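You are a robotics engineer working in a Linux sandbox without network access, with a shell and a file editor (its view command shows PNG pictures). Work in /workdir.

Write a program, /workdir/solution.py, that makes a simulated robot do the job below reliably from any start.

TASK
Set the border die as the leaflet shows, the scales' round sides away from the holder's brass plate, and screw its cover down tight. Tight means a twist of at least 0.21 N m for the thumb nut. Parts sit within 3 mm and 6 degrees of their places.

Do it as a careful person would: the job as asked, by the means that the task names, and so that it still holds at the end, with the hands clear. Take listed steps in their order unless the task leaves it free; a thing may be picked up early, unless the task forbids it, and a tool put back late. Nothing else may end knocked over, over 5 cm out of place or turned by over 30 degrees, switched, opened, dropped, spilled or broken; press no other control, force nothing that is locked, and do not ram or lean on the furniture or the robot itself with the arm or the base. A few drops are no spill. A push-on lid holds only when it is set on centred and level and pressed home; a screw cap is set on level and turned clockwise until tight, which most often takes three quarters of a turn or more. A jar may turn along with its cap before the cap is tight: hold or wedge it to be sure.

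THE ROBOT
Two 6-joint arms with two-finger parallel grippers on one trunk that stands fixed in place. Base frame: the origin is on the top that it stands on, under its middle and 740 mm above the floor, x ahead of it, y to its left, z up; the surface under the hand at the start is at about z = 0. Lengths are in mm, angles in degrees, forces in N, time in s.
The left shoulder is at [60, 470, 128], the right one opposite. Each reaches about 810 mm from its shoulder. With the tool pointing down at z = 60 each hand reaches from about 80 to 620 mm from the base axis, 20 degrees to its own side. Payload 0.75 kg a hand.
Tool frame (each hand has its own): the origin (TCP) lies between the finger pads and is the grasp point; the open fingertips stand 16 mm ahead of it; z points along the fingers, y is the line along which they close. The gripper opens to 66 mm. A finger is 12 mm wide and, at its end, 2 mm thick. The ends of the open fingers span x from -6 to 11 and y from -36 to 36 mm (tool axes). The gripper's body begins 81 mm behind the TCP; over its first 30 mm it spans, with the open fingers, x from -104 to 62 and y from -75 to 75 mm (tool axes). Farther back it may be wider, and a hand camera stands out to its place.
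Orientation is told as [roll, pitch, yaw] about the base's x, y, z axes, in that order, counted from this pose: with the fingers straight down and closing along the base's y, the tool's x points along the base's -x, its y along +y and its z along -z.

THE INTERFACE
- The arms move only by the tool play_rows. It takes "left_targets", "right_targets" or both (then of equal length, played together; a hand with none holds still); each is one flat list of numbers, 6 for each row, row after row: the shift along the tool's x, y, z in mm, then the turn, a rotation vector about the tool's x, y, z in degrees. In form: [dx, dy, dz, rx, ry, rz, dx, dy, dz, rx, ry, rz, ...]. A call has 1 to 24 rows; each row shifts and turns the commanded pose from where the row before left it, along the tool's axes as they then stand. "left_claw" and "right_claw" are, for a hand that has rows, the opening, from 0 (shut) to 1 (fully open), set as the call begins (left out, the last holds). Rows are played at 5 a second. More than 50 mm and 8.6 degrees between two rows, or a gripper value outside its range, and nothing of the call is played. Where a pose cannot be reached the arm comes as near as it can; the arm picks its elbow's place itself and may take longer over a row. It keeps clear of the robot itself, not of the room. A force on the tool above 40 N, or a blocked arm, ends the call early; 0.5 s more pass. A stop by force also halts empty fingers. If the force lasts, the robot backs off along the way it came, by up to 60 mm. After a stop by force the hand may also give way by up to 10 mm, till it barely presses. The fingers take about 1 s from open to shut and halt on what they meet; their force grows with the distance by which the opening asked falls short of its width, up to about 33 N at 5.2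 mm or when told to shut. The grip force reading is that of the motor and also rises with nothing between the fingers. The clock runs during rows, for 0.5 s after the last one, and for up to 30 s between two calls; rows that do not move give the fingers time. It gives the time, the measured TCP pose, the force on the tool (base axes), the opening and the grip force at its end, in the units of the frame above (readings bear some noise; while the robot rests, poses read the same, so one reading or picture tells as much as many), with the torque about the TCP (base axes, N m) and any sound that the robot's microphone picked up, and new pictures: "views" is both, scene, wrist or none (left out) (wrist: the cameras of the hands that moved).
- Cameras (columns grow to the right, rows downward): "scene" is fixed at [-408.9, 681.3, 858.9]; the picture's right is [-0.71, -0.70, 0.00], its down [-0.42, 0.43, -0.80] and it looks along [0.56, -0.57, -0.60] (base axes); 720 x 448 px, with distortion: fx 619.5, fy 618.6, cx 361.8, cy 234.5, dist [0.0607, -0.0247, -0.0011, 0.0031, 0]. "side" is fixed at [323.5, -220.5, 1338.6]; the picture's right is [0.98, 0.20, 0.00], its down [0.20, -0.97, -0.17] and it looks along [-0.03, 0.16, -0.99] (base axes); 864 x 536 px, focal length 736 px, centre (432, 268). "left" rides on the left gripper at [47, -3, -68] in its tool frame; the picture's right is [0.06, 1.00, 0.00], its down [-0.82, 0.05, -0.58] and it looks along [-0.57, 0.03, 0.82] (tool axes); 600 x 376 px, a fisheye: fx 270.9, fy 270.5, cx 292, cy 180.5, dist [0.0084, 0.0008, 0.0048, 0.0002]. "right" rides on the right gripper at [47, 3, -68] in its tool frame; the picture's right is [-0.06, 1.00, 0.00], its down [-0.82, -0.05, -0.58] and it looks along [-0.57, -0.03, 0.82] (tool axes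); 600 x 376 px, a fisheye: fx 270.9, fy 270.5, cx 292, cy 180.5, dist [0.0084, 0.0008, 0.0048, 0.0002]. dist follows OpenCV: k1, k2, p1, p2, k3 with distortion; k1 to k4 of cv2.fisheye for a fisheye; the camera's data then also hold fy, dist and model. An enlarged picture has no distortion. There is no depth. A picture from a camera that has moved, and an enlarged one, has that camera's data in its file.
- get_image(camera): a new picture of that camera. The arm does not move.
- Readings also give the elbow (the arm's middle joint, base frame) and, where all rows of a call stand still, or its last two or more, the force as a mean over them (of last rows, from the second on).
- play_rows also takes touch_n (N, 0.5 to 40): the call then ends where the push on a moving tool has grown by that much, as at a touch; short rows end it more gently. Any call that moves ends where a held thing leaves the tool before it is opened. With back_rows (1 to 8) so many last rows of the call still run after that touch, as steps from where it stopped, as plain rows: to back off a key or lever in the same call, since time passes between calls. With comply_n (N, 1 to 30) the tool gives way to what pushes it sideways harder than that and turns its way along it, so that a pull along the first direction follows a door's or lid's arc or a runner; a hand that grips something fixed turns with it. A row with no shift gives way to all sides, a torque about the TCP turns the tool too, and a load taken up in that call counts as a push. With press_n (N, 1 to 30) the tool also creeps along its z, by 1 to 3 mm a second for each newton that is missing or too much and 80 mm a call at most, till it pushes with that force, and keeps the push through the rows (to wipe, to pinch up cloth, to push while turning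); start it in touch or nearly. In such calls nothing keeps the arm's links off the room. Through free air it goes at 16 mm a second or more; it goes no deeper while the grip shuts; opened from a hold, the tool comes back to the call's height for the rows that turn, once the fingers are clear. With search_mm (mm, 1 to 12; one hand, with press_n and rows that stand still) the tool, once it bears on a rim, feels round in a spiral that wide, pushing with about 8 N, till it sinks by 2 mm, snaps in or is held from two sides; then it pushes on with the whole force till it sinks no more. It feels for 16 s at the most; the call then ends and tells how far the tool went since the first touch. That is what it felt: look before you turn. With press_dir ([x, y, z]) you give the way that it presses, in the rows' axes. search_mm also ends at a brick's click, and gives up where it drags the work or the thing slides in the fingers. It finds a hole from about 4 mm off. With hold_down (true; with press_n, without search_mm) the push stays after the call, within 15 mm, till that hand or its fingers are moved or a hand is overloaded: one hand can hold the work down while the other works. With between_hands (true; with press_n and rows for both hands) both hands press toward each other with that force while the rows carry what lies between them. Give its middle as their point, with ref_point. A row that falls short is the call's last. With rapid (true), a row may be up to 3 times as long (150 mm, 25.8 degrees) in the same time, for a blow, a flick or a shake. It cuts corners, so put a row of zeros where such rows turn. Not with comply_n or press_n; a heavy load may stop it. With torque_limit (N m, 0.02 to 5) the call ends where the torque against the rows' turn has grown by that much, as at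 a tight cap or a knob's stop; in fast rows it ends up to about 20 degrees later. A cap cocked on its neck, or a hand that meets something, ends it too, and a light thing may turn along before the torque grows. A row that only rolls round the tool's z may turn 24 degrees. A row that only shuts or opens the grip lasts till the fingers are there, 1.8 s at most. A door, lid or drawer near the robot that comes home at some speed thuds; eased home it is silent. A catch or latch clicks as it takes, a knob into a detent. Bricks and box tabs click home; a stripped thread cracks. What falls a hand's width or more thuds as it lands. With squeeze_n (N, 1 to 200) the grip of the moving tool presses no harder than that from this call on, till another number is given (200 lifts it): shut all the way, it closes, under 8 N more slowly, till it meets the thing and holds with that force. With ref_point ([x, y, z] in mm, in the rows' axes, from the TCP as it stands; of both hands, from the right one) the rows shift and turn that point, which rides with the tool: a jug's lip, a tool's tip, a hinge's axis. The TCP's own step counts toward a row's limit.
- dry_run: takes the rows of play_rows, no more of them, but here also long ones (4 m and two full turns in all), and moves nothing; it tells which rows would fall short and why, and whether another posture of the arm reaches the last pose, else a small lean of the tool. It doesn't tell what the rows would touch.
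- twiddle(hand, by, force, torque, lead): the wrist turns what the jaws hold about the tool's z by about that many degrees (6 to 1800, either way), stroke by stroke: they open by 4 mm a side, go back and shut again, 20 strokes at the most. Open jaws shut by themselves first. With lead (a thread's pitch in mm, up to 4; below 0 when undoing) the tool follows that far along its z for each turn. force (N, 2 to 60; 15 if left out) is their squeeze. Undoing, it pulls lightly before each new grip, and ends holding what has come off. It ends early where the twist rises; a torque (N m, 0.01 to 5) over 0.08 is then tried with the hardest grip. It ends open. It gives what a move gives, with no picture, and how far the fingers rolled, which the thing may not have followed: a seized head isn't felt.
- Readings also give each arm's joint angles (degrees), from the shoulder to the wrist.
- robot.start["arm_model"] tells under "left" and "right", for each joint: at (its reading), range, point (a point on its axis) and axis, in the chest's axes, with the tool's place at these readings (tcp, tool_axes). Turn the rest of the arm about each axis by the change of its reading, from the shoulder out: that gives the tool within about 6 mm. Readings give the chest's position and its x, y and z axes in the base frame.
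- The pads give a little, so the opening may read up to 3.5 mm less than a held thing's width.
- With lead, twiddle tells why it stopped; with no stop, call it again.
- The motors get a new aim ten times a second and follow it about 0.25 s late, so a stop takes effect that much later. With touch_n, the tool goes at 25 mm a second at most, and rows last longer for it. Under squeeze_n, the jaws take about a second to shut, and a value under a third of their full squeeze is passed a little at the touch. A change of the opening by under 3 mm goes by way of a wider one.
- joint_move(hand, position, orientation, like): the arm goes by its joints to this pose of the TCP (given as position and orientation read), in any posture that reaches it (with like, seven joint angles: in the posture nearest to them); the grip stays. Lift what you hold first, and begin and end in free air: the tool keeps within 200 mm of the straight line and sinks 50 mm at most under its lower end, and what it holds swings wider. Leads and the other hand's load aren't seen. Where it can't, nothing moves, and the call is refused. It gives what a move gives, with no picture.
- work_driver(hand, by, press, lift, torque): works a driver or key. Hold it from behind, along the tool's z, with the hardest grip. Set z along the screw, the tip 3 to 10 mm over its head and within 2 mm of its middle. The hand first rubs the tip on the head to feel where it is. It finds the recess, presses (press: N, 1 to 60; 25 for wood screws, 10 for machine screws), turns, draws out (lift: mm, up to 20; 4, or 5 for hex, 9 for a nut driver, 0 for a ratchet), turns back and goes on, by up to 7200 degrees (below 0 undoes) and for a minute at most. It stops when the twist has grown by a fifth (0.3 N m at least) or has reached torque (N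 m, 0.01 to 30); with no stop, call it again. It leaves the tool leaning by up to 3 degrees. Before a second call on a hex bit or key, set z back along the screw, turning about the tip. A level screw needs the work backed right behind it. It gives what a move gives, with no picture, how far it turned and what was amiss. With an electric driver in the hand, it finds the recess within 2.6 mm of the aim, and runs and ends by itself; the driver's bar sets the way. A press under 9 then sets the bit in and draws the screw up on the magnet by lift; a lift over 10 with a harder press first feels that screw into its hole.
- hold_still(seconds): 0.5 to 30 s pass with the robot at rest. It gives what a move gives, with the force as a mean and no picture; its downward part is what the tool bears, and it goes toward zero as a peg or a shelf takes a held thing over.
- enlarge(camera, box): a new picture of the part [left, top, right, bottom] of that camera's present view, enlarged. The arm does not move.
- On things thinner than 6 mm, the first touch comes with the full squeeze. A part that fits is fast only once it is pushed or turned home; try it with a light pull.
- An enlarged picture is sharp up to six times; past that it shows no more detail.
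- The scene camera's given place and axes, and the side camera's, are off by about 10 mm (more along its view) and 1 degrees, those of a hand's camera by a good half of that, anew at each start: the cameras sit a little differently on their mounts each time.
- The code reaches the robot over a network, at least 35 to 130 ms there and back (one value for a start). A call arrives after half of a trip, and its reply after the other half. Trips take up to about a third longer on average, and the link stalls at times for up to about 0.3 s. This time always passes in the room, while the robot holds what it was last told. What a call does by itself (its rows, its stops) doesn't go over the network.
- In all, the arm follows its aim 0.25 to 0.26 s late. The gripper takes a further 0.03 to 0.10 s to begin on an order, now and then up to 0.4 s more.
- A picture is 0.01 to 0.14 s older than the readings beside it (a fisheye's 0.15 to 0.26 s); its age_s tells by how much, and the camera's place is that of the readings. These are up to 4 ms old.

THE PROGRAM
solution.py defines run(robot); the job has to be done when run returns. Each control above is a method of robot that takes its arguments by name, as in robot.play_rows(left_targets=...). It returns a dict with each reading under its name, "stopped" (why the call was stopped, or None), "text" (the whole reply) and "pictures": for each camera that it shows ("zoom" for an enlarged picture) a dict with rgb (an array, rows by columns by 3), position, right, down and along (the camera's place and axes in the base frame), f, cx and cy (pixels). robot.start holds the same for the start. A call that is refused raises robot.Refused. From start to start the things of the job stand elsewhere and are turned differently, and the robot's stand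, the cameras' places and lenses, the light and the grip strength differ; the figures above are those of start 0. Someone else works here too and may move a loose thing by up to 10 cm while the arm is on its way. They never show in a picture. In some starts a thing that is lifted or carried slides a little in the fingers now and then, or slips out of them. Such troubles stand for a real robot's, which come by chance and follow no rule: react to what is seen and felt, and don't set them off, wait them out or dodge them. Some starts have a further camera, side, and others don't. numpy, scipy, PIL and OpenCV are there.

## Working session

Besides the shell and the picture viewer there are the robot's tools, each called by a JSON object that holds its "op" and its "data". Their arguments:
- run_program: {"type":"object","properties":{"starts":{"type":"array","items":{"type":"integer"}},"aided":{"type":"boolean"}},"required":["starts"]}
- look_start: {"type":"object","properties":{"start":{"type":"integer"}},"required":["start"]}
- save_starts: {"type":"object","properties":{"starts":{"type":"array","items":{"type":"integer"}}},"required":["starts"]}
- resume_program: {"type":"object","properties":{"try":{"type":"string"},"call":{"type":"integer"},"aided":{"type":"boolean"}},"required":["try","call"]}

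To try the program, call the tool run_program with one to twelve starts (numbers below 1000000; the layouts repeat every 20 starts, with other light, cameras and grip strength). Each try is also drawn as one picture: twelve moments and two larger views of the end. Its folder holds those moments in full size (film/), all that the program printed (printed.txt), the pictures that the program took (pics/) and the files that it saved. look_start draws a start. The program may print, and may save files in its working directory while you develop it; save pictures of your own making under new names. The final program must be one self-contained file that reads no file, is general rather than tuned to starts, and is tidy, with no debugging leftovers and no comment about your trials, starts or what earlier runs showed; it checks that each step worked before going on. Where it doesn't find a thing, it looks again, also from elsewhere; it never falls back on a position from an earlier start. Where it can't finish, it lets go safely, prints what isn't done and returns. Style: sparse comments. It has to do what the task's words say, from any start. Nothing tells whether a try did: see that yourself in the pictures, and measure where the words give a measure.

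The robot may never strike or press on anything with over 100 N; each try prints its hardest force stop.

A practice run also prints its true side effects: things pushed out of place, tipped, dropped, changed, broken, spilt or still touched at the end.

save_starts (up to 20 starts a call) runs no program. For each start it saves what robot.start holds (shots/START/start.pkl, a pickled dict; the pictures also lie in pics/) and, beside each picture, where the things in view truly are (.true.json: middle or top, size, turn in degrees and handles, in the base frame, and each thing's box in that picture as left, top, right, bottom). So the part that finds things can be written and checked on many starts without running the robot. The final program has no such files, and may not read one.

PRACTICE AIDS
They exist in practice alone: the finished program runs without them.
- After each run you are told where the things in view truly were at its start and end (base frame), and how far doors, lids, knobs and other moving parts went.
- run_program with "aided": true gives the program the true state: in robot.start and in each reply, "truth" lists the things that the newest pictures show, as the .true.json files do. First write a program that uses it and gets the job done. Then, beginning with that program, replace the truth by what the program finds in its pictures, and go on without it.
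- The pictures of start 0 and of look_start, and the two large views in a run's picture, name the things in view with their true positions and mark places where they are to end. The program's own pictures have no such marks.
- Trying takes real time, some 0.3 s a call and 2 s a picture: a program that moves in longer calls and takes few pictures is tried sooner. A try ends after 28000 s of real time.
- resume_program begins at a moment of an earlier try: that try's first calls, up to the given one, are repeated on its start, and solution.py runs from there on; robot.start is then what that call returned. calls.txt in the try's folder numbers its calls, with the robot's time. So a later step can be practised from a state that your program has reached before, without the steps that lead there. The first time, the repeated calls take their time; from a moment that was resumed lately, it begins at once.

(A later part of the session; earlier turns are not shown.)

```bash
cd /workdir; cat src/p4.py
```

```text
# ---------------------------------------------------------------- the scene

def rests(tilts, headings, rolls):
    return [rot(h * DEG * EZ) @ rot(t * DEG * EX) @ rot(r * DEG * EZ) for t in tilts for h in headings for r in rolls]


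DIE_RESTS = (rests([0], range(0, 90, 10), [0]), rests([90], range(0, 360, 10), [0]),
             rests([35, 58, 73, 107], range(0, 360, 15), [0, 30, 60]))
NUT_RESTS = rests([70, 90], range(0, 360, 20), [0]) + rests([180], [0], [0])
COUNTS = {"cover": 1, "red": 2, "blue": 2, "green": 1, "yellow": 1, "tumbler": 8, "nut": 2}
LEAST = {"cover": 0.6, "tumbler": 0.55, "nut": 0.6}
BOARD_COLOUR = np.array([1.0, 0.94, 0.68])


class Part:
    """A thing that was found. `place` is its pose in the holder's frame once it has been set."""

    def __init__(self, kind, where, quality):
        self.kind, self.shape, self.quality, self.place = kind, SHAPES[kind], quality, None
        R = where[:3, :3]
        if tilt(where) < (3 if kind == "cover" else 8) * DEG:
            R = rot(heading(where) * EZ * (kind != "nut"))
        elif kind == "nut":
            across = unit(np.cross(EZ + 0.01 * EX, R[:, 2]))
            R = np.c_[across, np.cross(R[:, 2], across), R[:, 2]]
        self.pose = pose(apply(where, self.shape.middle) - R @ self.shape.middle, R)

    @property
    def middle(self):
        return apply(self.pose, self.shape.middle)


def level(T):
    return pose(T[:3, 3], rot(heading(T) * EZ))


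def reaches(scale):
    return np.maximum(np.array([2, 1.5, 1, 0.7, 0.5, 0.3]) * scale, 1)


def looks_like(view, kind, T):
    """Brass for the cover and a tumbler's rim, bare steel for a nut."""
    if kind == "nut":
        red, _, blue = view.colour(apply(T, corners(circle(8, 0, 12), 17, 24)))
        return 0.55 < blue / red < 1.2
    bars = np.linspace(rect(-14, 14, -100, 100)[:2], rect(-14, 14, -100, 100)[:1:-1], 15).reshape(-1, 2)
    red, _, blue = view.colour(apply(T, corners(bars, COVER_TOP) if kind == "cover" else corners(circle(23), 58)))
    return blue / red < 0.56


class Scene:
    def __init__(self):
        self.holder, self.board, self.parts = None, None, []
        self.ghosts, self.shunned = [], []  # sightings that proved false, and tool poses from which a pick failed
        self.fixed = [solid(square(4000), -100, 0), solid(circle(60, 0, 8), 0, 900)]

    def move_holder(self, T):
        self.holder = T
        for part in self.parts:
            if part.place is not None:
                part.pose = T @ part.place

    def assembly(self):
        return joined([(HOLDER, np.eye(4))] + [(p.shape, p.place) for p in self.parts if p.place is not None])

    def occluders(self, view, point, kind):
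        """The things near a point, as they lie in a camera's frame, but for a part of this kind right there."""
        if kind == "holder":
            things = [(p.shape, p.pose) for p in self.parts if p.place is None]
        else:
            things = [(p.shape, p.pose) for p in self.parts if p.kind != kind or norm(p.middle - point) > 45]
            things.append((HOLDER, self.holder))
        return [(shape, inv(view.pose) @ T) for shape, T in things
                if norm(apply(T, shape.middle) - point) < shape.radius + (170 if kind in ("holder", "cover") else 70)]

    def obstacles(self, without=None):
        things = [(p.shape, p.pose) for p in self.parts if p is not without]
        things += [] if self.holder is None else [(HOLDER, self.holder)]
        return self.fixed + [moved(planes, T) for shape, T in things for planes in shape.solids]

    def floor(self, point):
        return BOARD_TOP if self.outside_board(point) < 0 else 0.0

    def outside_board(self, point):
        return (self.board[:-2, :2] @ point[:2] - self.board[:-2, 3]).max()

    def supports(self, point):
        outside, local = self.outside_board(point), abs(apply(inv(self.holder), point))
        heights = [0.0] * int(outside > -25) + [BOARD_TOP] * int(outside < 25)
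        return heights + [BOARD_TOP + POCKET_FLOOR, BOARD_TOP + RIM] * int(local[0] < 35 and local[1] < 125)

    def unlikeliness(self, T, shape):
        """A penalty for a die that seems to lie askew, the more so where it has nothing to lean on."""
        if min(tilt(T), abs(tilt(T) - np.pi / 2)) < 7 * DEG:
            return 0.0
        points = apply(T, shape.table[:, :3])
        bottom = points[points[:, 2].argmin()]
        points = points[points[:, 2] > bottom[2] + 7] + (self.floor(bottom) - bottom[2]) * EZ
        return 0.03 if clearance([*self.fixed, *(moved(s, self.holder) for s in HOLDER.solids)], points) < 5 else 0.15

    def inside_holder(self, point):
        return (abs(apply(inv(self.holder), point)) < [33, 125, RIM + 3]).all()

    def plausible(self, view, point):
        """Whether a loose part can be seen there, and not just one that is drawn on the leaflet."""
        return (40 < point[0] < 600 and abs(point[1]) < 650 and norm(point - view.pose[:3, 3]) < 420
                and not hidden(self.fixed[3:], view.pose[:3, 3], point + np.outer([-25, 0, 25], EY), -8).any())

    def track_holder(self, view, span, prior):
        """The holder's pose in the camera's frame and the fit's weights, if it is near its known place."""
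        shape, others = self.assembly(), self.occluders(view, self.holder[:3, 3], "holder")
        expected = inv(view.pose) @ self.holder
        T, quality, weights = view.fit(shape, view.slide(shape, expected, span, others)[1], prior, others=others,
                                       expected=expected)
        log("  track", quality)
        return (T, weights) if quality > 0.55 else None

    def search_holder(self, view):
        fits, shape = [], self.assembly()
        for guess in view.sweep(shape, BOARD_TOP, rests([0], range(0, 180, 3), [0]), 0.6):
            for flip in (0, np.pi):
                T, quality, weights = view.fit(shape, guess @ turn(flip * EZ), spread(20, 5), (8, 6, 6, 4, 3, 2, 1.5, 1, 1))
                plate, plain = (view.colour(apply(T, corners(rect(x - 1, x + 1, -25, 25), RIM))) for x in (-22, 22))
                turned = self.holder is not None and (view.pose @ T)[:3, 0] @ self.holder[:3, 0] < 0.7
                if not turned and (self.holder is not None or plate[0] / plate[2] > 1.15 * plain[0] / plain[2]):
                    fits.append((quality, T, weights))
        quality, T, weights = max(fits, key=lambda f: f[0], default=(0, None, None))
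        log("  search holder", quality)
        return (T, weights) if quality > 0.55 else None

    def misfit(self, view, part):
        """How far a part is seen to be off its place; None if it is not seen there or just above."""
        expected, others = inv(view.pose) @ part.pose, self.occluders(view, part.middle, part.kind)
        fits = []
        for height in (0, 3.5, 7, 13):
            start = expected @ shift(z=height)
            T, quality, _ = view.fit(part.shape, view.slide(part.shape, start, 4, others)[1], spread([0.7, 0.7, 3], 1.5),
                                     others=others, expected=start)
            fits.append((quality - height / 150, T))
        quality, T = max(fits, key=lambda f: f[0])
        if part.kind in HUES:
            T = view.spin(part.kind, T, others)
            quality = np.sqrt(max(quality, 0) * view.paint(part.kind, T, others))
        log("SITS", part.kind, quality, untwist(inv(expected) @ T) / [1, 1, 1, DEG, DEG, DEG], view.in_sight(part.shape, T, others))
        return untwist(inv(expected) @ T) if quality > 0.5 else None

    def sits(self, view, part):
        error = self.misfit(view, part)
        return error is not None and norm(error[:3]) < 2.8 and norm(error[3:]) < 5 * DEG

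    def map_out(self, views):
        """Finds the board and the leaflet's foot in a mosaic of the views."""
        X = np.stack(np.meshgrid(np.arange(60, 620, 2.0), np.arange(-520, 520, 2.0), 5, indexing="ij"), -1)[:, :, 0]
        votes = np.zeros((3, *X.shape[:2]))
        for view in views:
            u = view.project(X)
            h, s, v = cv2.split(cv2.remap(view.hsv, u.astype(np.float32), None, cv2.INTER_NEAREST))
            weight = view.shows(u.reshape(-1, 2)).reshape(h.shape) / norm(X - view.pose[:3, 3], axis=2) ** 6
            board = (abs(h - 52) < 13) & (s > 0.2) & (s < 0.52)
            paper = (s < 0.17) & (v > 0.8 * np.median(v[board & (weight > 0)] if board.any() else v))
            votes += weight * np.array([board, paper, ~board & ~paper])
        board, paper = (cv2.morphologyEx((votes[k] > 0.5 * votes.sum(0)).astype(np.uint8), cv2.MORPH_OPEN,
                                         np.ones(size)) for k, size in ((0, (11, 11)), (1, (2, 5))))
        outlines = cv2.findContours(board, cv2.RETR_EXTERNAL, cv2.CHAIN_APPROX_SIMPLE)[0]
        if not outlines:
            raise Trouble("the work board was not found")
        box = cv2.boxPoints(cv2.minAreaRect(max(outlines, key=cv2.contourArea)))[::-1, ::-1] * 2 + X[0, 0, :2]
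        self.board = solid(box, -50, BOARD_TOP)
        self.board[:4, 3] += 4
        self.fixed = self.fixed[:2] + [self.board]
        paper[X[..., 0] < box[:, 0].max() - 20] = 0
        columns = np.flatnonzero(paper.any(0))
        foot = X[paper.argmax(0)[columns], columns, :2]
        log("board", box.ravel())
        if len(foot) > 60:
            lines = [(slope, x) for slope in np.arange(-0.25, 0.25, 0.01) for x in np.arange(400, 600, 2)]
            slope, x = max(lines, key=lambda line: (abs(foot @ [1, -line[0]] - line[1]) < 3).sum())
            foot = foot[abs(foot @ [1, -slope] - x) < 4]
            foot = max(np.split(foot, np.flatnonzero(np.diff(foot[:, 1]) > 60) + 1), key=len)
            (slope, x), ends = np.polyfit(foot[:, 1], foot[:, 0], 1), np.percentile(foot[:, 1], [1, 99]) + [-12, 12]
            stand = np.array([[-0.892, 0, 0.452, 3], [1, 0, 0, 250], [0, 1, 0, ends[1]], [0, -1, 0, -ends[0]],
                              [0, 0, 1, 275]])
            self.fixed.append(moved(stand, pose([x, 0, 5], rot(-slope * EZ))))
            log("leaflet", x, slope / DEG, ends)

    def find_dies(self, view, kind, near):
        shape, centre = SHAPES[kind], HEAD.mean(0)
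        for outline in view.patches(kind):
            moments = cv2.moments(outline)
            u = np.array([moments["m10"], moments["m01"]]) / moments["m00"]
            point, eye = view.on_plane(u, 28), view.pose[:3, 3]
            if near is not None and (ray := view.ray(u))[2] > -0.8:
                point = eye + ray * ((near - eye) @ ray)
            scale = view.f / apply(inv(view.pose), point)[2]
            heads = np.array([apply(p.pose, centre) for p in self.parts if p.place is not None and p.kind == kind])
            if not (110 < moments["m00"] / scale ** 2 < 1300 and self.plausible(view, point)
                    and (near is None or norm(point - near) < 70)
                    and (norm(view.project(heads.reshape(-1, 3)) - u, axis=1) > 10 * scale).all()):
                continue
            fits, others = [], self.occluders(view, point, kind)
            for group, bonus, count in zip(DIE_RESTS, (0.05, 0.03, 0.03), (8, 16, 40)):
                guesses = [inv(view.pose) @ pose(view.on_plane(u, z - lowest(shape, R) + R[2] @ centre) - R @ centre, R)
                           for R in group for z in self.supports(point)]
                guesses.sort(key=lambda T: -view.overlap(apply(T, HEAD), outline))
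                slid = [view.slide(shape, T, int(2.5 * scale) + 1, others) for T in guesses[:count]]
                slid.sort(key=lambda s: -s[0] * view.paint(kind, s[1], others))
                for _, T in slid[:3]:
                    T, quality, _ = view.fit(shape, view.spin(kind, T), spread(3, [3, 3, 6]), reaches(scale), others)
                    T = view.spin(kind, T, others)
                    agreement = view.paint(kind, T, others) * min(1, view.overlap(apply(T, HEAD), outline) + 0.2)
                    quality = np.sqrt(quality * agreement * min(1, 1.5 * view.in_sight(shape, T, others)))
                    fits.append((quality + bonus - self.unlikeliness(view.pose @ T, shape), T))
                if max(f[0] for f in fits) > 0.9:
                    break
            quality, T = max(fits, key=lambda f: f[0])
            yield Part(kind, view.pose @ T, quality)

    def find_plain(self, view, kind, near, thorough):
        """Nuts, tumblers and the cover, which are told by their outlines."""
        shape = SHAPES[kind]
        if kind == "cover":
            guesses = view.sweep(shape, BOARD_TOP + 8, rests([0], range(0, 180, 3), [0]), 0.6)
        elif kind == "tumbler":
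            guesses = view.sweep(shape, 0, [np.eye(3)], 0.7, 3, 3, 10)
        else:
            guesses = view.sweep(shape, 6, [np.eye(3)], 1.0, 4, 2, 8, near)
            if thorough:
                guesses += view.sweep(shape, 6, NUT_RESTS, 1.0, 4, 1, 21, near)
        for guess in guesses:
            point = apply(view.pose @ guess, shape.middle)
            if not self.plausible(view, point) or near is not None and norm(point - near) > 70:
                continue
            R, scale = (view.pose @ guess)[:3, :3], view.f / apply(guess, shape.middle)[2]
            fits, others = [], self.occluders(view, point, kind)
            for z in self.supports(point)[:3] + [BOARD_TOP + 8] * (kind == "cover"):
                middle = view.on_plane(view.project(point), z - lowest(shape, R) + R[2] @ shape.middle)
                _, T = view.slide(shape, inv(view.pose) @ pose(middle - R @ shape.middle, R), int(3 * scale), others)
                fits.append(view.fit(shape, T, spread(3, [3, 3, 6]), reaches(scale), others)[:2])
            T, quality = max(fits, key=lambda f: f[1])
            if looks_like(view, kind, T) and not self.inside_holder(apply(view.pose @ T, shape.middle)):
                yield Part(kind, view.pose @ T, quality * min(1, 1.4 * view.in_sight(shape, T, others)))

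    def find(self, view, kind, near=None, thorough=True):
        found = self.find_dies(view, kind, near) if kind in HUES else self.find_plain(view, kind, near, thorough)
        return sorted(found, key=lambda p: -p.quality)

    def track(self, view, part):
        """The part, fitted near the pose that it is thought to have."""
        kind, shape, T = part.kind, part.shape, inv(view.pose) @ part.pose
        others, scale = self.occluders(view, part.middle, kind), view.f / apply(T, shape.middle)[2]
        fits = []
        for span in (3, 10):
            fit, quality, _ = view.fit(shape, view.slide(shape, T, int(span * scale), others)[1], spread(3, [3, 3, 6]),
                                       reaches(scale), others)
            if kind in HUES:
                turned = view.spin(kind, fit, others)
                fit = turned if view.paint(kind, turned, others) > view.paint(kind, fit, others) + 0.1 else fit
                quality = np.sqrt(quality * view.paint(kind, fit, others))
                quality += 0.03 - self.unlikeliness(view.pose @ fit, shape)
            fits.append(Part(kind, view.pose @ fit, quality * (kind in HUES or looks_like(view, kind, fit))))
        return max(fits, key=lambda p: p.quality)

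    def confirm(self, part, views):
        """A part's quality over all the views that should show it."""
        scores = [0.8 * part.quality]
        for view in views:
            T, others = inv(view.pose) @ part.pose, self.occluders(view, part.middle, part.kind)
            if self.plausible(view, part.middle) and view.in_sight(part.shape, T, others) > 0.7:
                scale = view.f / apply(T, part.shape.middle)[2]
                _, T = view.slide(part.shape, T, int(6 * scale), others)
                scores.append(view.fit(part.shape, T, spread(3, 3), reaches(scale)[2:], others)[1])
        return np.mean(scores)

    def take_stock(self, views):
        """Replaces the loose parts with what the views show; returns the kinds of which one is missing."""
        self.parts, missing = [p for p in self.parts if p.place is not None], []
        for kind, count in COUNTS.items():
            for thorough in (False, True):
                need = count - sum(p.kind == kind for p in self.parts)
                if need == 0 or thorough and kind != "nut":
                    continue
                for view in views:
                    if (kind, thorough) not in view.found:
                        view.found[kind, thorough] = self.find(view, kind, None, thorough)
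                found = [Part(kind, p.pose, p.quality) for view in views for p in view.found[kind, thorough]
                         if p.quality > 0.5]
                for part in found * (kind not in HUES):
                    part.quality = self.confirm(part, views)
                for part in sorted(found, key=lambda p: -p.quality):
                    taken = [p.middle for p in self.parts if p.kind != "cover" or kind == "cover"]
                    taken += [point for k, point in self.ghosts if k == kind]
                    if need and part.quality > LEAST.get(kind, 0.7) - 0.12 * thorough and all(
                            norm(point - part.middle) > (20 if kind in HUES else 26) for point in taken):
                        self.parts.append(part)
                        need -= 1
                        log("found", kind, part.quality, part.middle, tilt(part.pose) / DEG, heading(part.pose) / DEG)
            if kind != "tumbler" and sum(p.kind == kind for p in self.parts) < count:
                missing.append(kind)
        return missing
```

```bash
cd /workdir; cat src/p5.py; sed -n 1,260p src/p6.py
```

```text
# ---------------------------------------------------------------- planning

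STANDOFF = 52  # how far back along the fingers a grip is looked at and left
PADS = shift(2, 0, 11)  # where the fingers bear on a part


class Grip:
    """A pose of the tool in a part's frame, leaning about the line on which the fingers close."""

    def __init__(self, kind, spin, lean, shallow=False):
        height, self.width, depth = {"nut": (19.5, 29.5, 4.5), "cover": (4.5, 37.8, 8.5)}.get(kind, (35, 15.7, 8))
        depth = 2.5 if shallow else min(depth, 4) if abs(lean) > 15 else depth
        centred = kind == "nut" and lean == 0  # a nut is twirled about the tool's own axis
        self.pose = pose([0, 0, height], rot(spin * DEG * EZ) @ DOWN @ rot(lean * DEG * EY)) @ shift(
            x=0 if centred else -3, z=depth - 16)
        self.lean, self.final = abs(lean), centred if kind == "nut" else abs(lean) <= 15
        self.cost = 1.5 * shallow + 0.5 * (lean != 0)


LEANS = (0, *range(15, 181, 15), *range(-15, -180, -15))
GRIPS = {kind: [Grip(kind, spin, lean) for spin in range(0, 360, 90) for lean in LEANS] for kind in HUES} | {
    "nut": [Grip("nut", spin, lean) for spin in range(0, 360, 30) for lean in (LEANS if spin % 90 == 0 else [0])],
    "cover": [Grip("cover", spin, lean, shallow) for spin in (90, 270) for lean in (0, 15, -15) for shallow in (0, 1)]}


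def clamped(part, held):
    """A hold made square to the fingers, and the weights of a prior that leaves it free to slide and pivot."""
    across = held[1, :3] * ([1, 1, 0] if part.kind == "nut" else abs(held[1, :3]) == abs(held[1, :3]).max())
    held = PADS @ turn(np.cross(held[:3, :3] @ unit(across), EY)) @ inv(PADS) @ held
    held[1, 3] -= apply(held, part.shape.middle)[1]
    R, p = held[:3, :3], (inv(PADS) @ held)[:3, 3]
    A = np.block([[R, np.cross(p, R.T).T], [np.zeros((3, 3)), R]])
    return held, A.T @ spread([4, 0.8, 4], [0.8, 1 if part.kind == "nut" else 4, 0.8]) @ A


class Move:
    def __init__(self, cost, arm=None, grip=None, target=None, final=False):
        self.cost, self.arm, self.grip, self.target, self.final = cost, arm, grip, target, final


class Planner:
    """Chooses how a part is gripped, and where it is set down if no grip takes it straight to a goal."""

    def __init__(self, scene, arms, part, goals):
        self.scene, self.arms, self.part, self.goals = scene, arms, part, goals
        self.solids, self.grips = scene.obstacles(without=part), GRIPS[part.kind]
        self.points = hand_points(self.grips[0].width + 11)
        self.margins = 0.5 + 0.05 * (16 - self.points[:, 2]).clip(0, 160)
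        self.efforts, self.finishes = {}, {}

    def effort(self, arm, tool):
        """How awkward a pose of the open hand is, with the ways to and from it."""
        key = arm.name, np.round(tool[:3] * [20, 20, 20, 1]).astype(int).tobytes()
        if key not in self.efforts:
            self.efforts[key], lean, postures = np.inf, np.arccos(np.clip(-tool[2, 2], -1, 1)) / DEG, []
            for T in (shift(z=42) @ tool, tool, tool @ shift(z=-STANDOFF)):
                postures.append(arm.ik(T) if lean < 76 else None)
                if postures[-1] is None:
                    return np.inf
            gap = min(clearance(self.solids, apply(tool @ shift(z=-back), self.points), self.margins) + 0.05 * back
                      for back in (0, 14, 30))
            if gap > -2.5:
                _, _, elbow, _, wrist, _ = np.min(postures, axis=0) / DEG
                stretch = max(0, 40 - elbow) / 12 + max(0, 25 - wrist) / 4
                roll = max(0, abs(postures[1][5]) / DEG - 150) / 20
                steep = (lean / 25) ** 2 + 0.6 * max(0, lean - 50)
                failed = sum(norm(untwist(inv(tool) @ T) * [1, 1, 1, 60, 60, 60]) < 25 for T in self.scene.shunned)
                self.efforts[key] = steep + max(0, 4 - gap) ** 2 / 3 + stretch + roll + 5 * failed
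        return self.efforts[key]

    def finish(self, arm, grip):
        """The cheapest move to a goal with this grip."""
        if (arm, grip) not in self.finishes:
            moves, holder = [Move(np.inf)], self.scene.holder
            for goal in self.goals * grip.final:
                tool = goal @ grip.pose
                if self.part.kind == "nut":  # the camera, on the tool's x side, should see the holder
                    blind = 1 - unit(holder[:3, 3] - goal[:3, 3]) @ tool[:3, 0]
                elif abs(tool[:3, 1] @ holder[:3, 0]) > 0.9:
                    blind = 0.5 * (tool[:3, 0] @ holder[:3, 1] > 0)
                else:
                    continue
                moves.append(Move(self.effort(arm, tool) + blind, arm, grip, goal, True))
            self.finishes[arm, grip] = min(moves, key=lambda m: m.cost)
        return self.finishes[arm, grip]

    def onward(self, place):
        """What it will cost to go on from a place where the part is set down."""
        upright = tilt(place) < 0.1
        grips = [(arm, grip) for arm in self.arms for grip in self.grips if (grip.final if upright else grip.lean == 45)]
        return min(self.effort(arm, place @ grip.pose) + grip.cost + (self.finish(arm, grip).cost if upright else 0)
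                   for arm, grip in grips if not upright or self.finish(arm, grip).cost < np.inf)

    def spots(self):
        """Free, flat places, the handiest first."""
        ring = corners(np.r_[circle(34, 0, 16), circle(18, 0, 8)], 6, 30)
        points = [np.array([x, y, self.scene.floor(np.array([x, y]))]) for x in range(130, 400, 15)
                  for y in range(-240, 241, 30) if abs(self.scene.outside_board(np.array([x, y]))) > 24]
        points.sort(key=lambda p: norm(p - self.goals[0][:3, 3]) + norm(p - self.part.middle) / 4 + abs(p[1]) / 2)
        return (p for p in points if clearance(self.solids, ring + p) > 3)

    def relay(self, picks, turns):
        best, since = Move(np.inf), 0
        for spot in self.spots():
            for R in turns:
                place = pose(spot - lowest(self.part.shape, R) * EZ * (R[2, 2] < 0.9), R)
                cost, arm, grip = min(((c + self.effort(a, place @ g.pose), a, g) for c, a, g in picks),
                                      key=lambda m: m[0])
                if cost < best.cost:
                    cost += self.onward(place) + 0.3 * since
                    best = Move(cost, arm, grip, place) if cost < best.cost else best
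            since += best.cost < np.inf
            if since > 7:
                break
        return best

    def refuge(self, arm, held):
        """A pose on a free spot at which a part can be let go from its present hold."""
        now = (arm.pose @ held)[:3, :3]
        level_hand = (pose(R=rot(heading(arm.pose @ pose(R=DOWN)) * EZ) @ DOWN) @ held)[:3, :3]
        for turns in (STANDING, [now, level_hand]):
            for spot in self.spots():
                places = [pose(spot - R @ self.part.shape.middle * [1, 1, 0] - lowest(self.part.shape, R) * EZ, R)
                          for R in turns]
                place = min(places, key=lambda T: self.effort(arm, T @ inv(held)) + norm(T[:3, :3] - now))
                if self.effort(arm, place @ inv(held)) < 12:
                    return place
        raise Trouble(f"there is no room to set the {self.part.kind} part down")

    def best(self):
        part = self.part
        bottom = min(apply(part.pose, part.shape.points), key=lambda p: p[2])
        start = shift(z=np.clip(self.scene.floor(bottom) - bottom[2], 0, 6)) @ part.pose
        picks = []
        for arm in self.arms:
            for grip in self.grips:
                cost = self.effort(arm, start @ grip.pose) + grip.cost
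                if cost < np.inf:
                    way = untwist(inv(arm.pose) @ start @ grip.pose @ shift(z=-STANDOFF))
                    picks.append((cost + 1.2 * (norm(way[:3]) > 30 or norm(way[3:]) > 14 * DEG), arm, grip))
        picks.sort(key=lambda p: p[0])
        if not picks or not any(self.finish(a, g).cost < np.inf for a in self.arms for g in self.grips):
            raise Trouble(f"no way was found to grip or set the {part.kind} part")
        cost, arm, grip = min(((c + self.finish(a, g).cost, a, g) for c, a, g in picks), key=lambda m: m[0])
        moves = [Move(cost, arm, grip, self.finish(arm, grip).target, True)]
        if cost > 9 and part.kind != "cover":
            moves.append(self.relay([p for p in picks if p[2].lean <= 75][:8] or picks[:1], STANDING))
            moves[-1].cost += 5
            if min(m.cost for m in moves) > 25 and tilt(part.pose) > 0.3:
                moves.append(self.relay(picks[:4], LYING[part.kind == "nut"]))
                moves[-1].cost += 18
        move = min(moves, key=lambda m: m.cost)
        if move.cost == np.inf:
            raise Trouble(f"no way was found to bring the {part.kind} part to its place")
        return move


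STANDING = rests([0], range(0, 360, 30), [0])
LYING = [rests([lean], range(0, 360, 45), range(0, 360, 90)) for lean in (90, 70)]


# ---------------------------------------------------------------- the job

def grid(*axes):
    return np.stack(np.meshgrid(*axes), -1).reshape(-1, len(axes))


# Starts for the fit of a part in the fingers, round after round: along x, along z, degrees about y.
NUDGES = grid([0], [0, 5], [0]), grid([0], [0, 5], [-25, -15, -7, 7, 15, 25]), grid([0], [0], [-8, 0, 8])
COVER_NUDGES = grid([-6, -3, 0, 3, 6], [-1, 2.5, 6], [-5, 0, 5]), grid([-3, 0, 3], [-1.5, 0, 1.5], [-1.5, 0, 1.5])
STROKE = 165 * DEG  # the wrist rolls this far to either side
TWIRL = NUT_TOP + 6  # the tool's height over the cover at which the fingertips pass above the dies
TIGHT = 0.21  # N m


class Job:
    def __init__(self, robot):
        self.robot, self.scene, self.sightings = robot, Scene(), []
        self.arms = [Arm(robot, "left"), Arm(robot, "right")]
        self.out = list(self.arms)  # the arms that are not parked
        self.arm, self.part, self.held = self.arms[0], None, None  # the working arm, its load and its hold on it
        self.nuts = {}

    # ------------------------------------------------------------ getting about

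    def travel(self, arm, goal, claw=None):
        for other in [a for a in self.out if a is not arm]:
            self.park(other)
        self.arm, self.out = arm, [arm]
        self.go(arm, goal, claw)

    def park(self, arm):
        self.go(arm, arm.ik(pose([290, 420 * arm.side, 270], DOWN)), claw=66)
        self.out = [a for a in self.out if a is not arm]

    def go(self, arm, goal, claw=None):
        """Takes the lowest way to a posture that keeps the hand and its load clear of all things."""
        if goal is None:
            raise Trouble("a pose is out of reach")
        if not arm.synced:
            arm.sync()
        points, solids = hand_points(max(arm.width, claw or 0)), self.scene.obstacles(without=self.part)
        if self.part:
            points = np.r_[points, apply(self.held, self.part.shape.table[::3, :3])]

        def gap(q):
            return clearance(solids, apply(arm.fk(q), points))

        def shortfall(path):
            legs = list(zip([arm.q, *path], path))
            wanted = min(gap(arm.q), 20) - 2, 18, min(gap(goal), 20) - 2
            return max(min(wanted[0] + 60 * t * (k > 0) + 99 * (k > 1), wanted[1],
                           wanted[2] + 60 * (1 - t) * (k < len(legs) - 1) + 99 * (k < len(legs) - 2))
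                       - gap(a + (b - a) * t) for k, (a, b) in enumerate(legs)
                       for t in np.linspace(0, 1, int(abs(b - a).max() / (4 * DEG)) + 3)[1:])

        ends = [(q, apply(arm.fk(q), points)[:, 2].min()) for q in (arm.q, goal)]
        heights = [0] * int(norm(arm.fk(goal)[:2, 3] - arm.pose[:2, 3]) < 30) + [76, 92, 110, 140, 180]
        paths = [[arm.raised(q, height - z) for q, z in ends] + [goal] for height in heights]
        paths += [[p[0], arm.ik(pose([230, 250 * arm.side, 240], DOWN)), *p[1:]] for p in paths[-5::2]]
        path = next((p for p in paths if shortfall(p) <= 0), None) or min(paths, key=shortfall)
        log("  go", arm.name, [i for i, p in enumerate(paths) if p is path], shortfall(path), arm.fk(goal)[:3, 3])
        if arm.follow(path, 25 if self.part else 35, claw=claw):
            raise Trouble("the arm met something on its way")

    def vantage(self, arm, point, distance, yaw=0.0, lean=(0, 0)):
        """Joint angles from which the camera sees a point just above the fingertips."""
        outward, solids = unit((point - arm.pivots[1]) * [1, 1, 0]), self.scene.obstacles()
        ways = [(extra, spin) for extra in (0, 8, 16, 24, 32) for spin in (0, 20, -20, 45, -45, 90, -90, 180)]
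        for extra, spin in sorted(ways, key=lambda w: w[0] + abs(w[1]) / 2):
            R = rot(np.cross(outward, EZ) * extra * DEG) @ rot([*lean, 0]) @ rot((yaw + spin * DEG) * EZ) @ DOWN
            T = pose(point - R @ (arm.mount[:3, 3] + [-0.03 * distance, 0, distance]), R)
            q = arm.ik(T)
            if q is not None and clearance(solids, apply(T, hand_points(66))) > 15:
                return q
        return None

    def look_from(self, arm, q, box=WIDE):
        self.travel(arm, q, claw=66)
        return arm.picture(box)

    # ------------------------------------------------------------ calibration

    def find_mount(self, arm):
        """Where the camera really sits, from its view of the open fingers."""
        view, fingers = arm.picture(WHOLE, masked=False), finger_shape(arm.width)
        given = inv(arm.given_mount)
        tries = sorted((view.slide(fingers, shift(z=z) @ given, 70) for z in range(-18, 19, 2)), key=lambda s: -s[0])
        fits = [view.fit(fingers, T, spread(8, 0.6), expected=given) for _, T in tries[:3]]
        T, quality, _ = max(fits, key=lambda f: f[1])
        log("mount", arm.name, quality, inv(T)[:3, 3])
        if quality > 0.7:
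            arm.mount = arm.finger_mount = inv(T)
        return quality > 0.7

    def calibrate_arm(self, arm):
        scene, mounted, seen = self.scene, False, None
        for x, y in ((300, 70), (320, 0), (240, 140), (380, 180), (220, 0), (300, 260)):
            self.travel(arm, self.vantage(arm, np.array([x, y * arm.side, 30]), 250), claw=66)
            mounted = mounted or self.find_mount(arm)
            view = arm.picture(WIDE)
            seen = scene.search_holder(view) if mounted else None
            if seen:
                break
        if not seen:
            raise Trouble("the holder was not found")
        board = view.colour(apply(seen[0], [[x, y, 0] for x in (-60, -45, 45, 60) for y in range(-110, 111, 20)]))
        arm.gains = BOARD_COLOUR / board / (BOARD_COLOUR / board).max()
        if scene.holder is None:
            scene.holder = level(view.pose @ seen[0])
        self.sight(view, seen)
        for y, distance, yaw, lean in ((20, 200, 25, (0, 0)), (30, 160, -50, (0, 14)), (40, 150, -10, (-16, -12)),
                                       (10, 190, 60, (10, -18)), (30, 150, 95, (0, 0))):
            point = apply(scene.holder, [0, y * arm.side, RIM])
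            q = self.vantage(arm, point, distance, yaw * DEG, np.array(lean) * [arm.side, 1] * DEG)
            if q is not None:
                view = self.look_from(arm, q, WIDE if distance < 170 else MIDDLE)
                self.sight(view, scene.track_holder(view, 30, spread(10, 3)) or scene.search_holder(view))

    def sight(self, view, seen):
        if seen:
            self.sightings.append((view.arm, view.read, *seen))
            self.scene.holder = calibrate(self.arms, self.sightings, self.scene.holder)

    # ------------------------------------------------------------ finding the parts

    def survey(self):
        """Looks the bench over until all loose parts are found, or no view is left."""
        scene, views = self.scene, []
        for spots, distance, yaw in ((((390, 70), (215, 70), (215, 240), (405, 240)), 270, 0),
                                     (((440, 130), (300, 30), (150, 30), (140, 200), (300, 330), (460, 350)), 230, 30),
                                     (((450, 40), (330, 160), (130, 120), (130, 340), (300, 450)), 230, -40)):
            for arm in sorted(self.arms, key=lambda a: a not in self.out):
                for x, y in spots:
                    point = np.array([x, y * arm.side + np.clip(scene.holder[1, 3], -70, 70), 20])
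                    q = self.vantage(arm, point, distance, yaw * arm.side * DEG)
                    if q is not None:
                        views.append(self.look_from(arm, q))
                        keep("survey", vdump(views[-1]))
            self.locate_holder(min(views, key=lambda v: norm(v.project(scene.holder[:3, 3]) - [300, 200])), strict=False)
            if scene.board is None:
                scene.map_out(views)
            missing = scene.take_stock(views)
            if not missing:
                return
            log("missing", missing)
        if scene.ghosts:
            scene.ghosts = []
            scene.take_stock(views)

    def locate_holder(self, view, strict=True):
        """The holder's pose as this view has it."""
        seen = self.scene.track_holder(view, 12, spread([10, 10, 1], [0.5, 0.5, 3])) or self.scene.search_holder(view)
        if seen:
            log("  holder", untwist(inv(self.scene.holder) @ view.pose @ seen[0]) / [1, 1, 1, DEG, DEG, DEG])
            self.scene.move_holder(level(view.pose @ seen[0]))
        elif strict:
            raise Trouble("the holder is not where it was")
        return self.scene.holder

    def look_at(self, arm, part):
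        """Takes a close look at a loose part and corrects its pose."""
        scene = self.scene
        view = arm.picture(WIDE if part.kind == "cover" else MIDDLE)
        found = [scene.track(view, part), *scene.find(view, part.kind, part.middle)]
        found = [p for p in found if p.quality > LEAST.get(part.kind, 0.7) - 0.1 and not any(
            norm(p.middle - other.middle) < min(15, norm(p.middle - part.middle)) for other in scene.parts)]
        if not found:
            scene.shunned.append(arm.pose @ shift(z=STANDOFF))
            scene.ghosts += [(part.kind, part.middle)] * int(part.quality < LEAST.get(part.kind, 0.7) + 0.12)
            raise Trouble(f"the {part.kind} part is not where it was")
        best = max(found, key=lambda p: p.quality - norm(p.middle - part.middle) / 300)
        log("  look", part.kind, best.quality, best.middle - part.middle, tilt(best.pose) / DEG, heading(best.pose) / DEG)
        part.pose = best.pose

    # ------------------------------------------------------------ handling

    def in_hand(self, part, held, view=None):
        """The part's pose in the tool's frame, as the camera sees it now; None if it is not there."""
        arm, long, fits = self.arm, part.kind == "cover", []
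        view = view or arm.picture(WIDE if long else NEAR)
        scale = view.f / apply(inv(arm.mount) @ held, part.shape.middle)[2]
        best = held
        for nudges in COVER_NUDGES if long else NUDGES:
            best, prior = clamped(part, best) if part is self.part else (best, spread(3, 3))
            for x, z, lean in nudges:
                start = inv(arm.mount) @ PADS @ shift(x, 0, z) @ turn(lean * DEG * EY) @ inv(PADS) @ best
                T = start if long else view.slide(part.shape, start, int(4 * scale))[1]
                T, quality, _ = view.fit(part.shape, T, prior, np.r_[reaches(scale), 1], expected=start)
                if part.kind in HUES:
                    quality = np.sqrt(quality * view.paint(part.kind, T))
                    T = shift(*-0.015 * apply(T, part.shape.middle)) @ T  # shiny, rounded edges show a die too small
                change = untwist(inv(PADS) @ arm.mount @ T @ inv(held) @ PADS)
                fits.append((quality - abs(change[0]) / 100 - abs(change[4]) / (140 * DEG), arm.mount @ T))
            quality, best = max(fits, key=lambda f: f[0])
            if quality > 0.8 and not long:
                break
        log("  held", quality, len(fits), untwist(inv(PADS) @ best @ inv(held) @ PADS) / [1, 1, 1, DEG, DEG, DEG], apply(best, part.shape.middle))
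        return best if quality > (0.45 if part.kind in HUES else 0.4) else None

    def check_hold(self, view=None):
        arm, part = self.arm, self.part
        held = self.in_hand(part, self.held, view) if self.gripping() else None
        if held is None:
            raise Trouble(f"the {part.kind} part does not sit in the fingers as it should")
        self.held, part.pose = held, arm.pose @ held

    def gripping(self):
        return self.part and self.arm.width > GRIPS[self.part.kind][0].width - 5

    def approach(self, part, goals):
        """Plans a move and brings the hand to its standoff, looking and planning anew until the two agree."""
        for looks in range(5):
            move = Planner(self.scene, self.arms, part, goals).best()
            log("plan", part.kind, move.arm.name, move.cost, move.grip.lean, move.final, move.target[:3, 3], tilt(move.target) / DEG)
            standoff = part.pose @ move.grip.pose @ shift(z=-STANDOFF)
            way = untwist(inv(move.arm.pose) @ standoff)
            if looks and norm(way[:3]) < 35 and norm(way[3:]) < 20 * DEG:
                return move
            self.travel(move.arm, move.arm.ik(standoff), claw=move.grip.width + 24)
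            self.look_at(move.arm, part)
        raise Trouble(f"the {part.kind} part looks different from every side")

    def pick(self, part, grip):
        arm, tool = self.arm, part.pose @ grip.pose
        arm.glide([tool @ shift(z=-32)], 12, 0.5, claw=grip.width + 13)
        arm.settle(tool @ shift(z=-32), 2.0, 3.0)
        arm.glide([tool], 8, 0.5, touch_n=8)
        if norm(arm.pose[:3, 3] - tool[:3, 3]) > 7:
            raise Trouble("the fingers met something on the way to a part")
        for _ in range(2):
            arm.settle(tool, 0.7 if grip.final and part.kind == "nut" else 1.5, 1.5)
            held = self.in_hand(part, inv(arm.pose) @ part.pose)
            if held is None:
                break
            error = apply(arm.pose @ held, part.shape.middle) - part.middle
            part.pose = shift(*error) @ part.pose
            tool = part.pose @ grip.pose
            if norm(error) < 1.5:
                break
        arm.grip(0)
        log("  grip", arm.width, arm.reply[arm.name + "_gripper_force"])
        if not -4.5 < arm.width - grip.width < 3:
            raise Trouble(f"the {part.kind} part was not gripped squarely")
        self.part, self.held = part, inv(arm.pose) @ part.pose
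        self.held[1, 3] -= apply(self.held, grip.pose[:3, 3])[1]
        arm.glide([shift(z=30) @ arm.pose], 10, 1.0)
        self.check_hold()

    def release(self, room=14):
        arm, self.part = self.arm, None
        arm.grip(min(arm.width + room, 66))
        self.back_off(arm.pose @ shift(z=-STANDOFF + 4))

    def back_off(self, goal):
        arm = self.arm
        if arm.solve(goal, arm.q) is None:
            arm.follow([arm.raised(arm.q, 40)], 10, 0.0)
        else:
```

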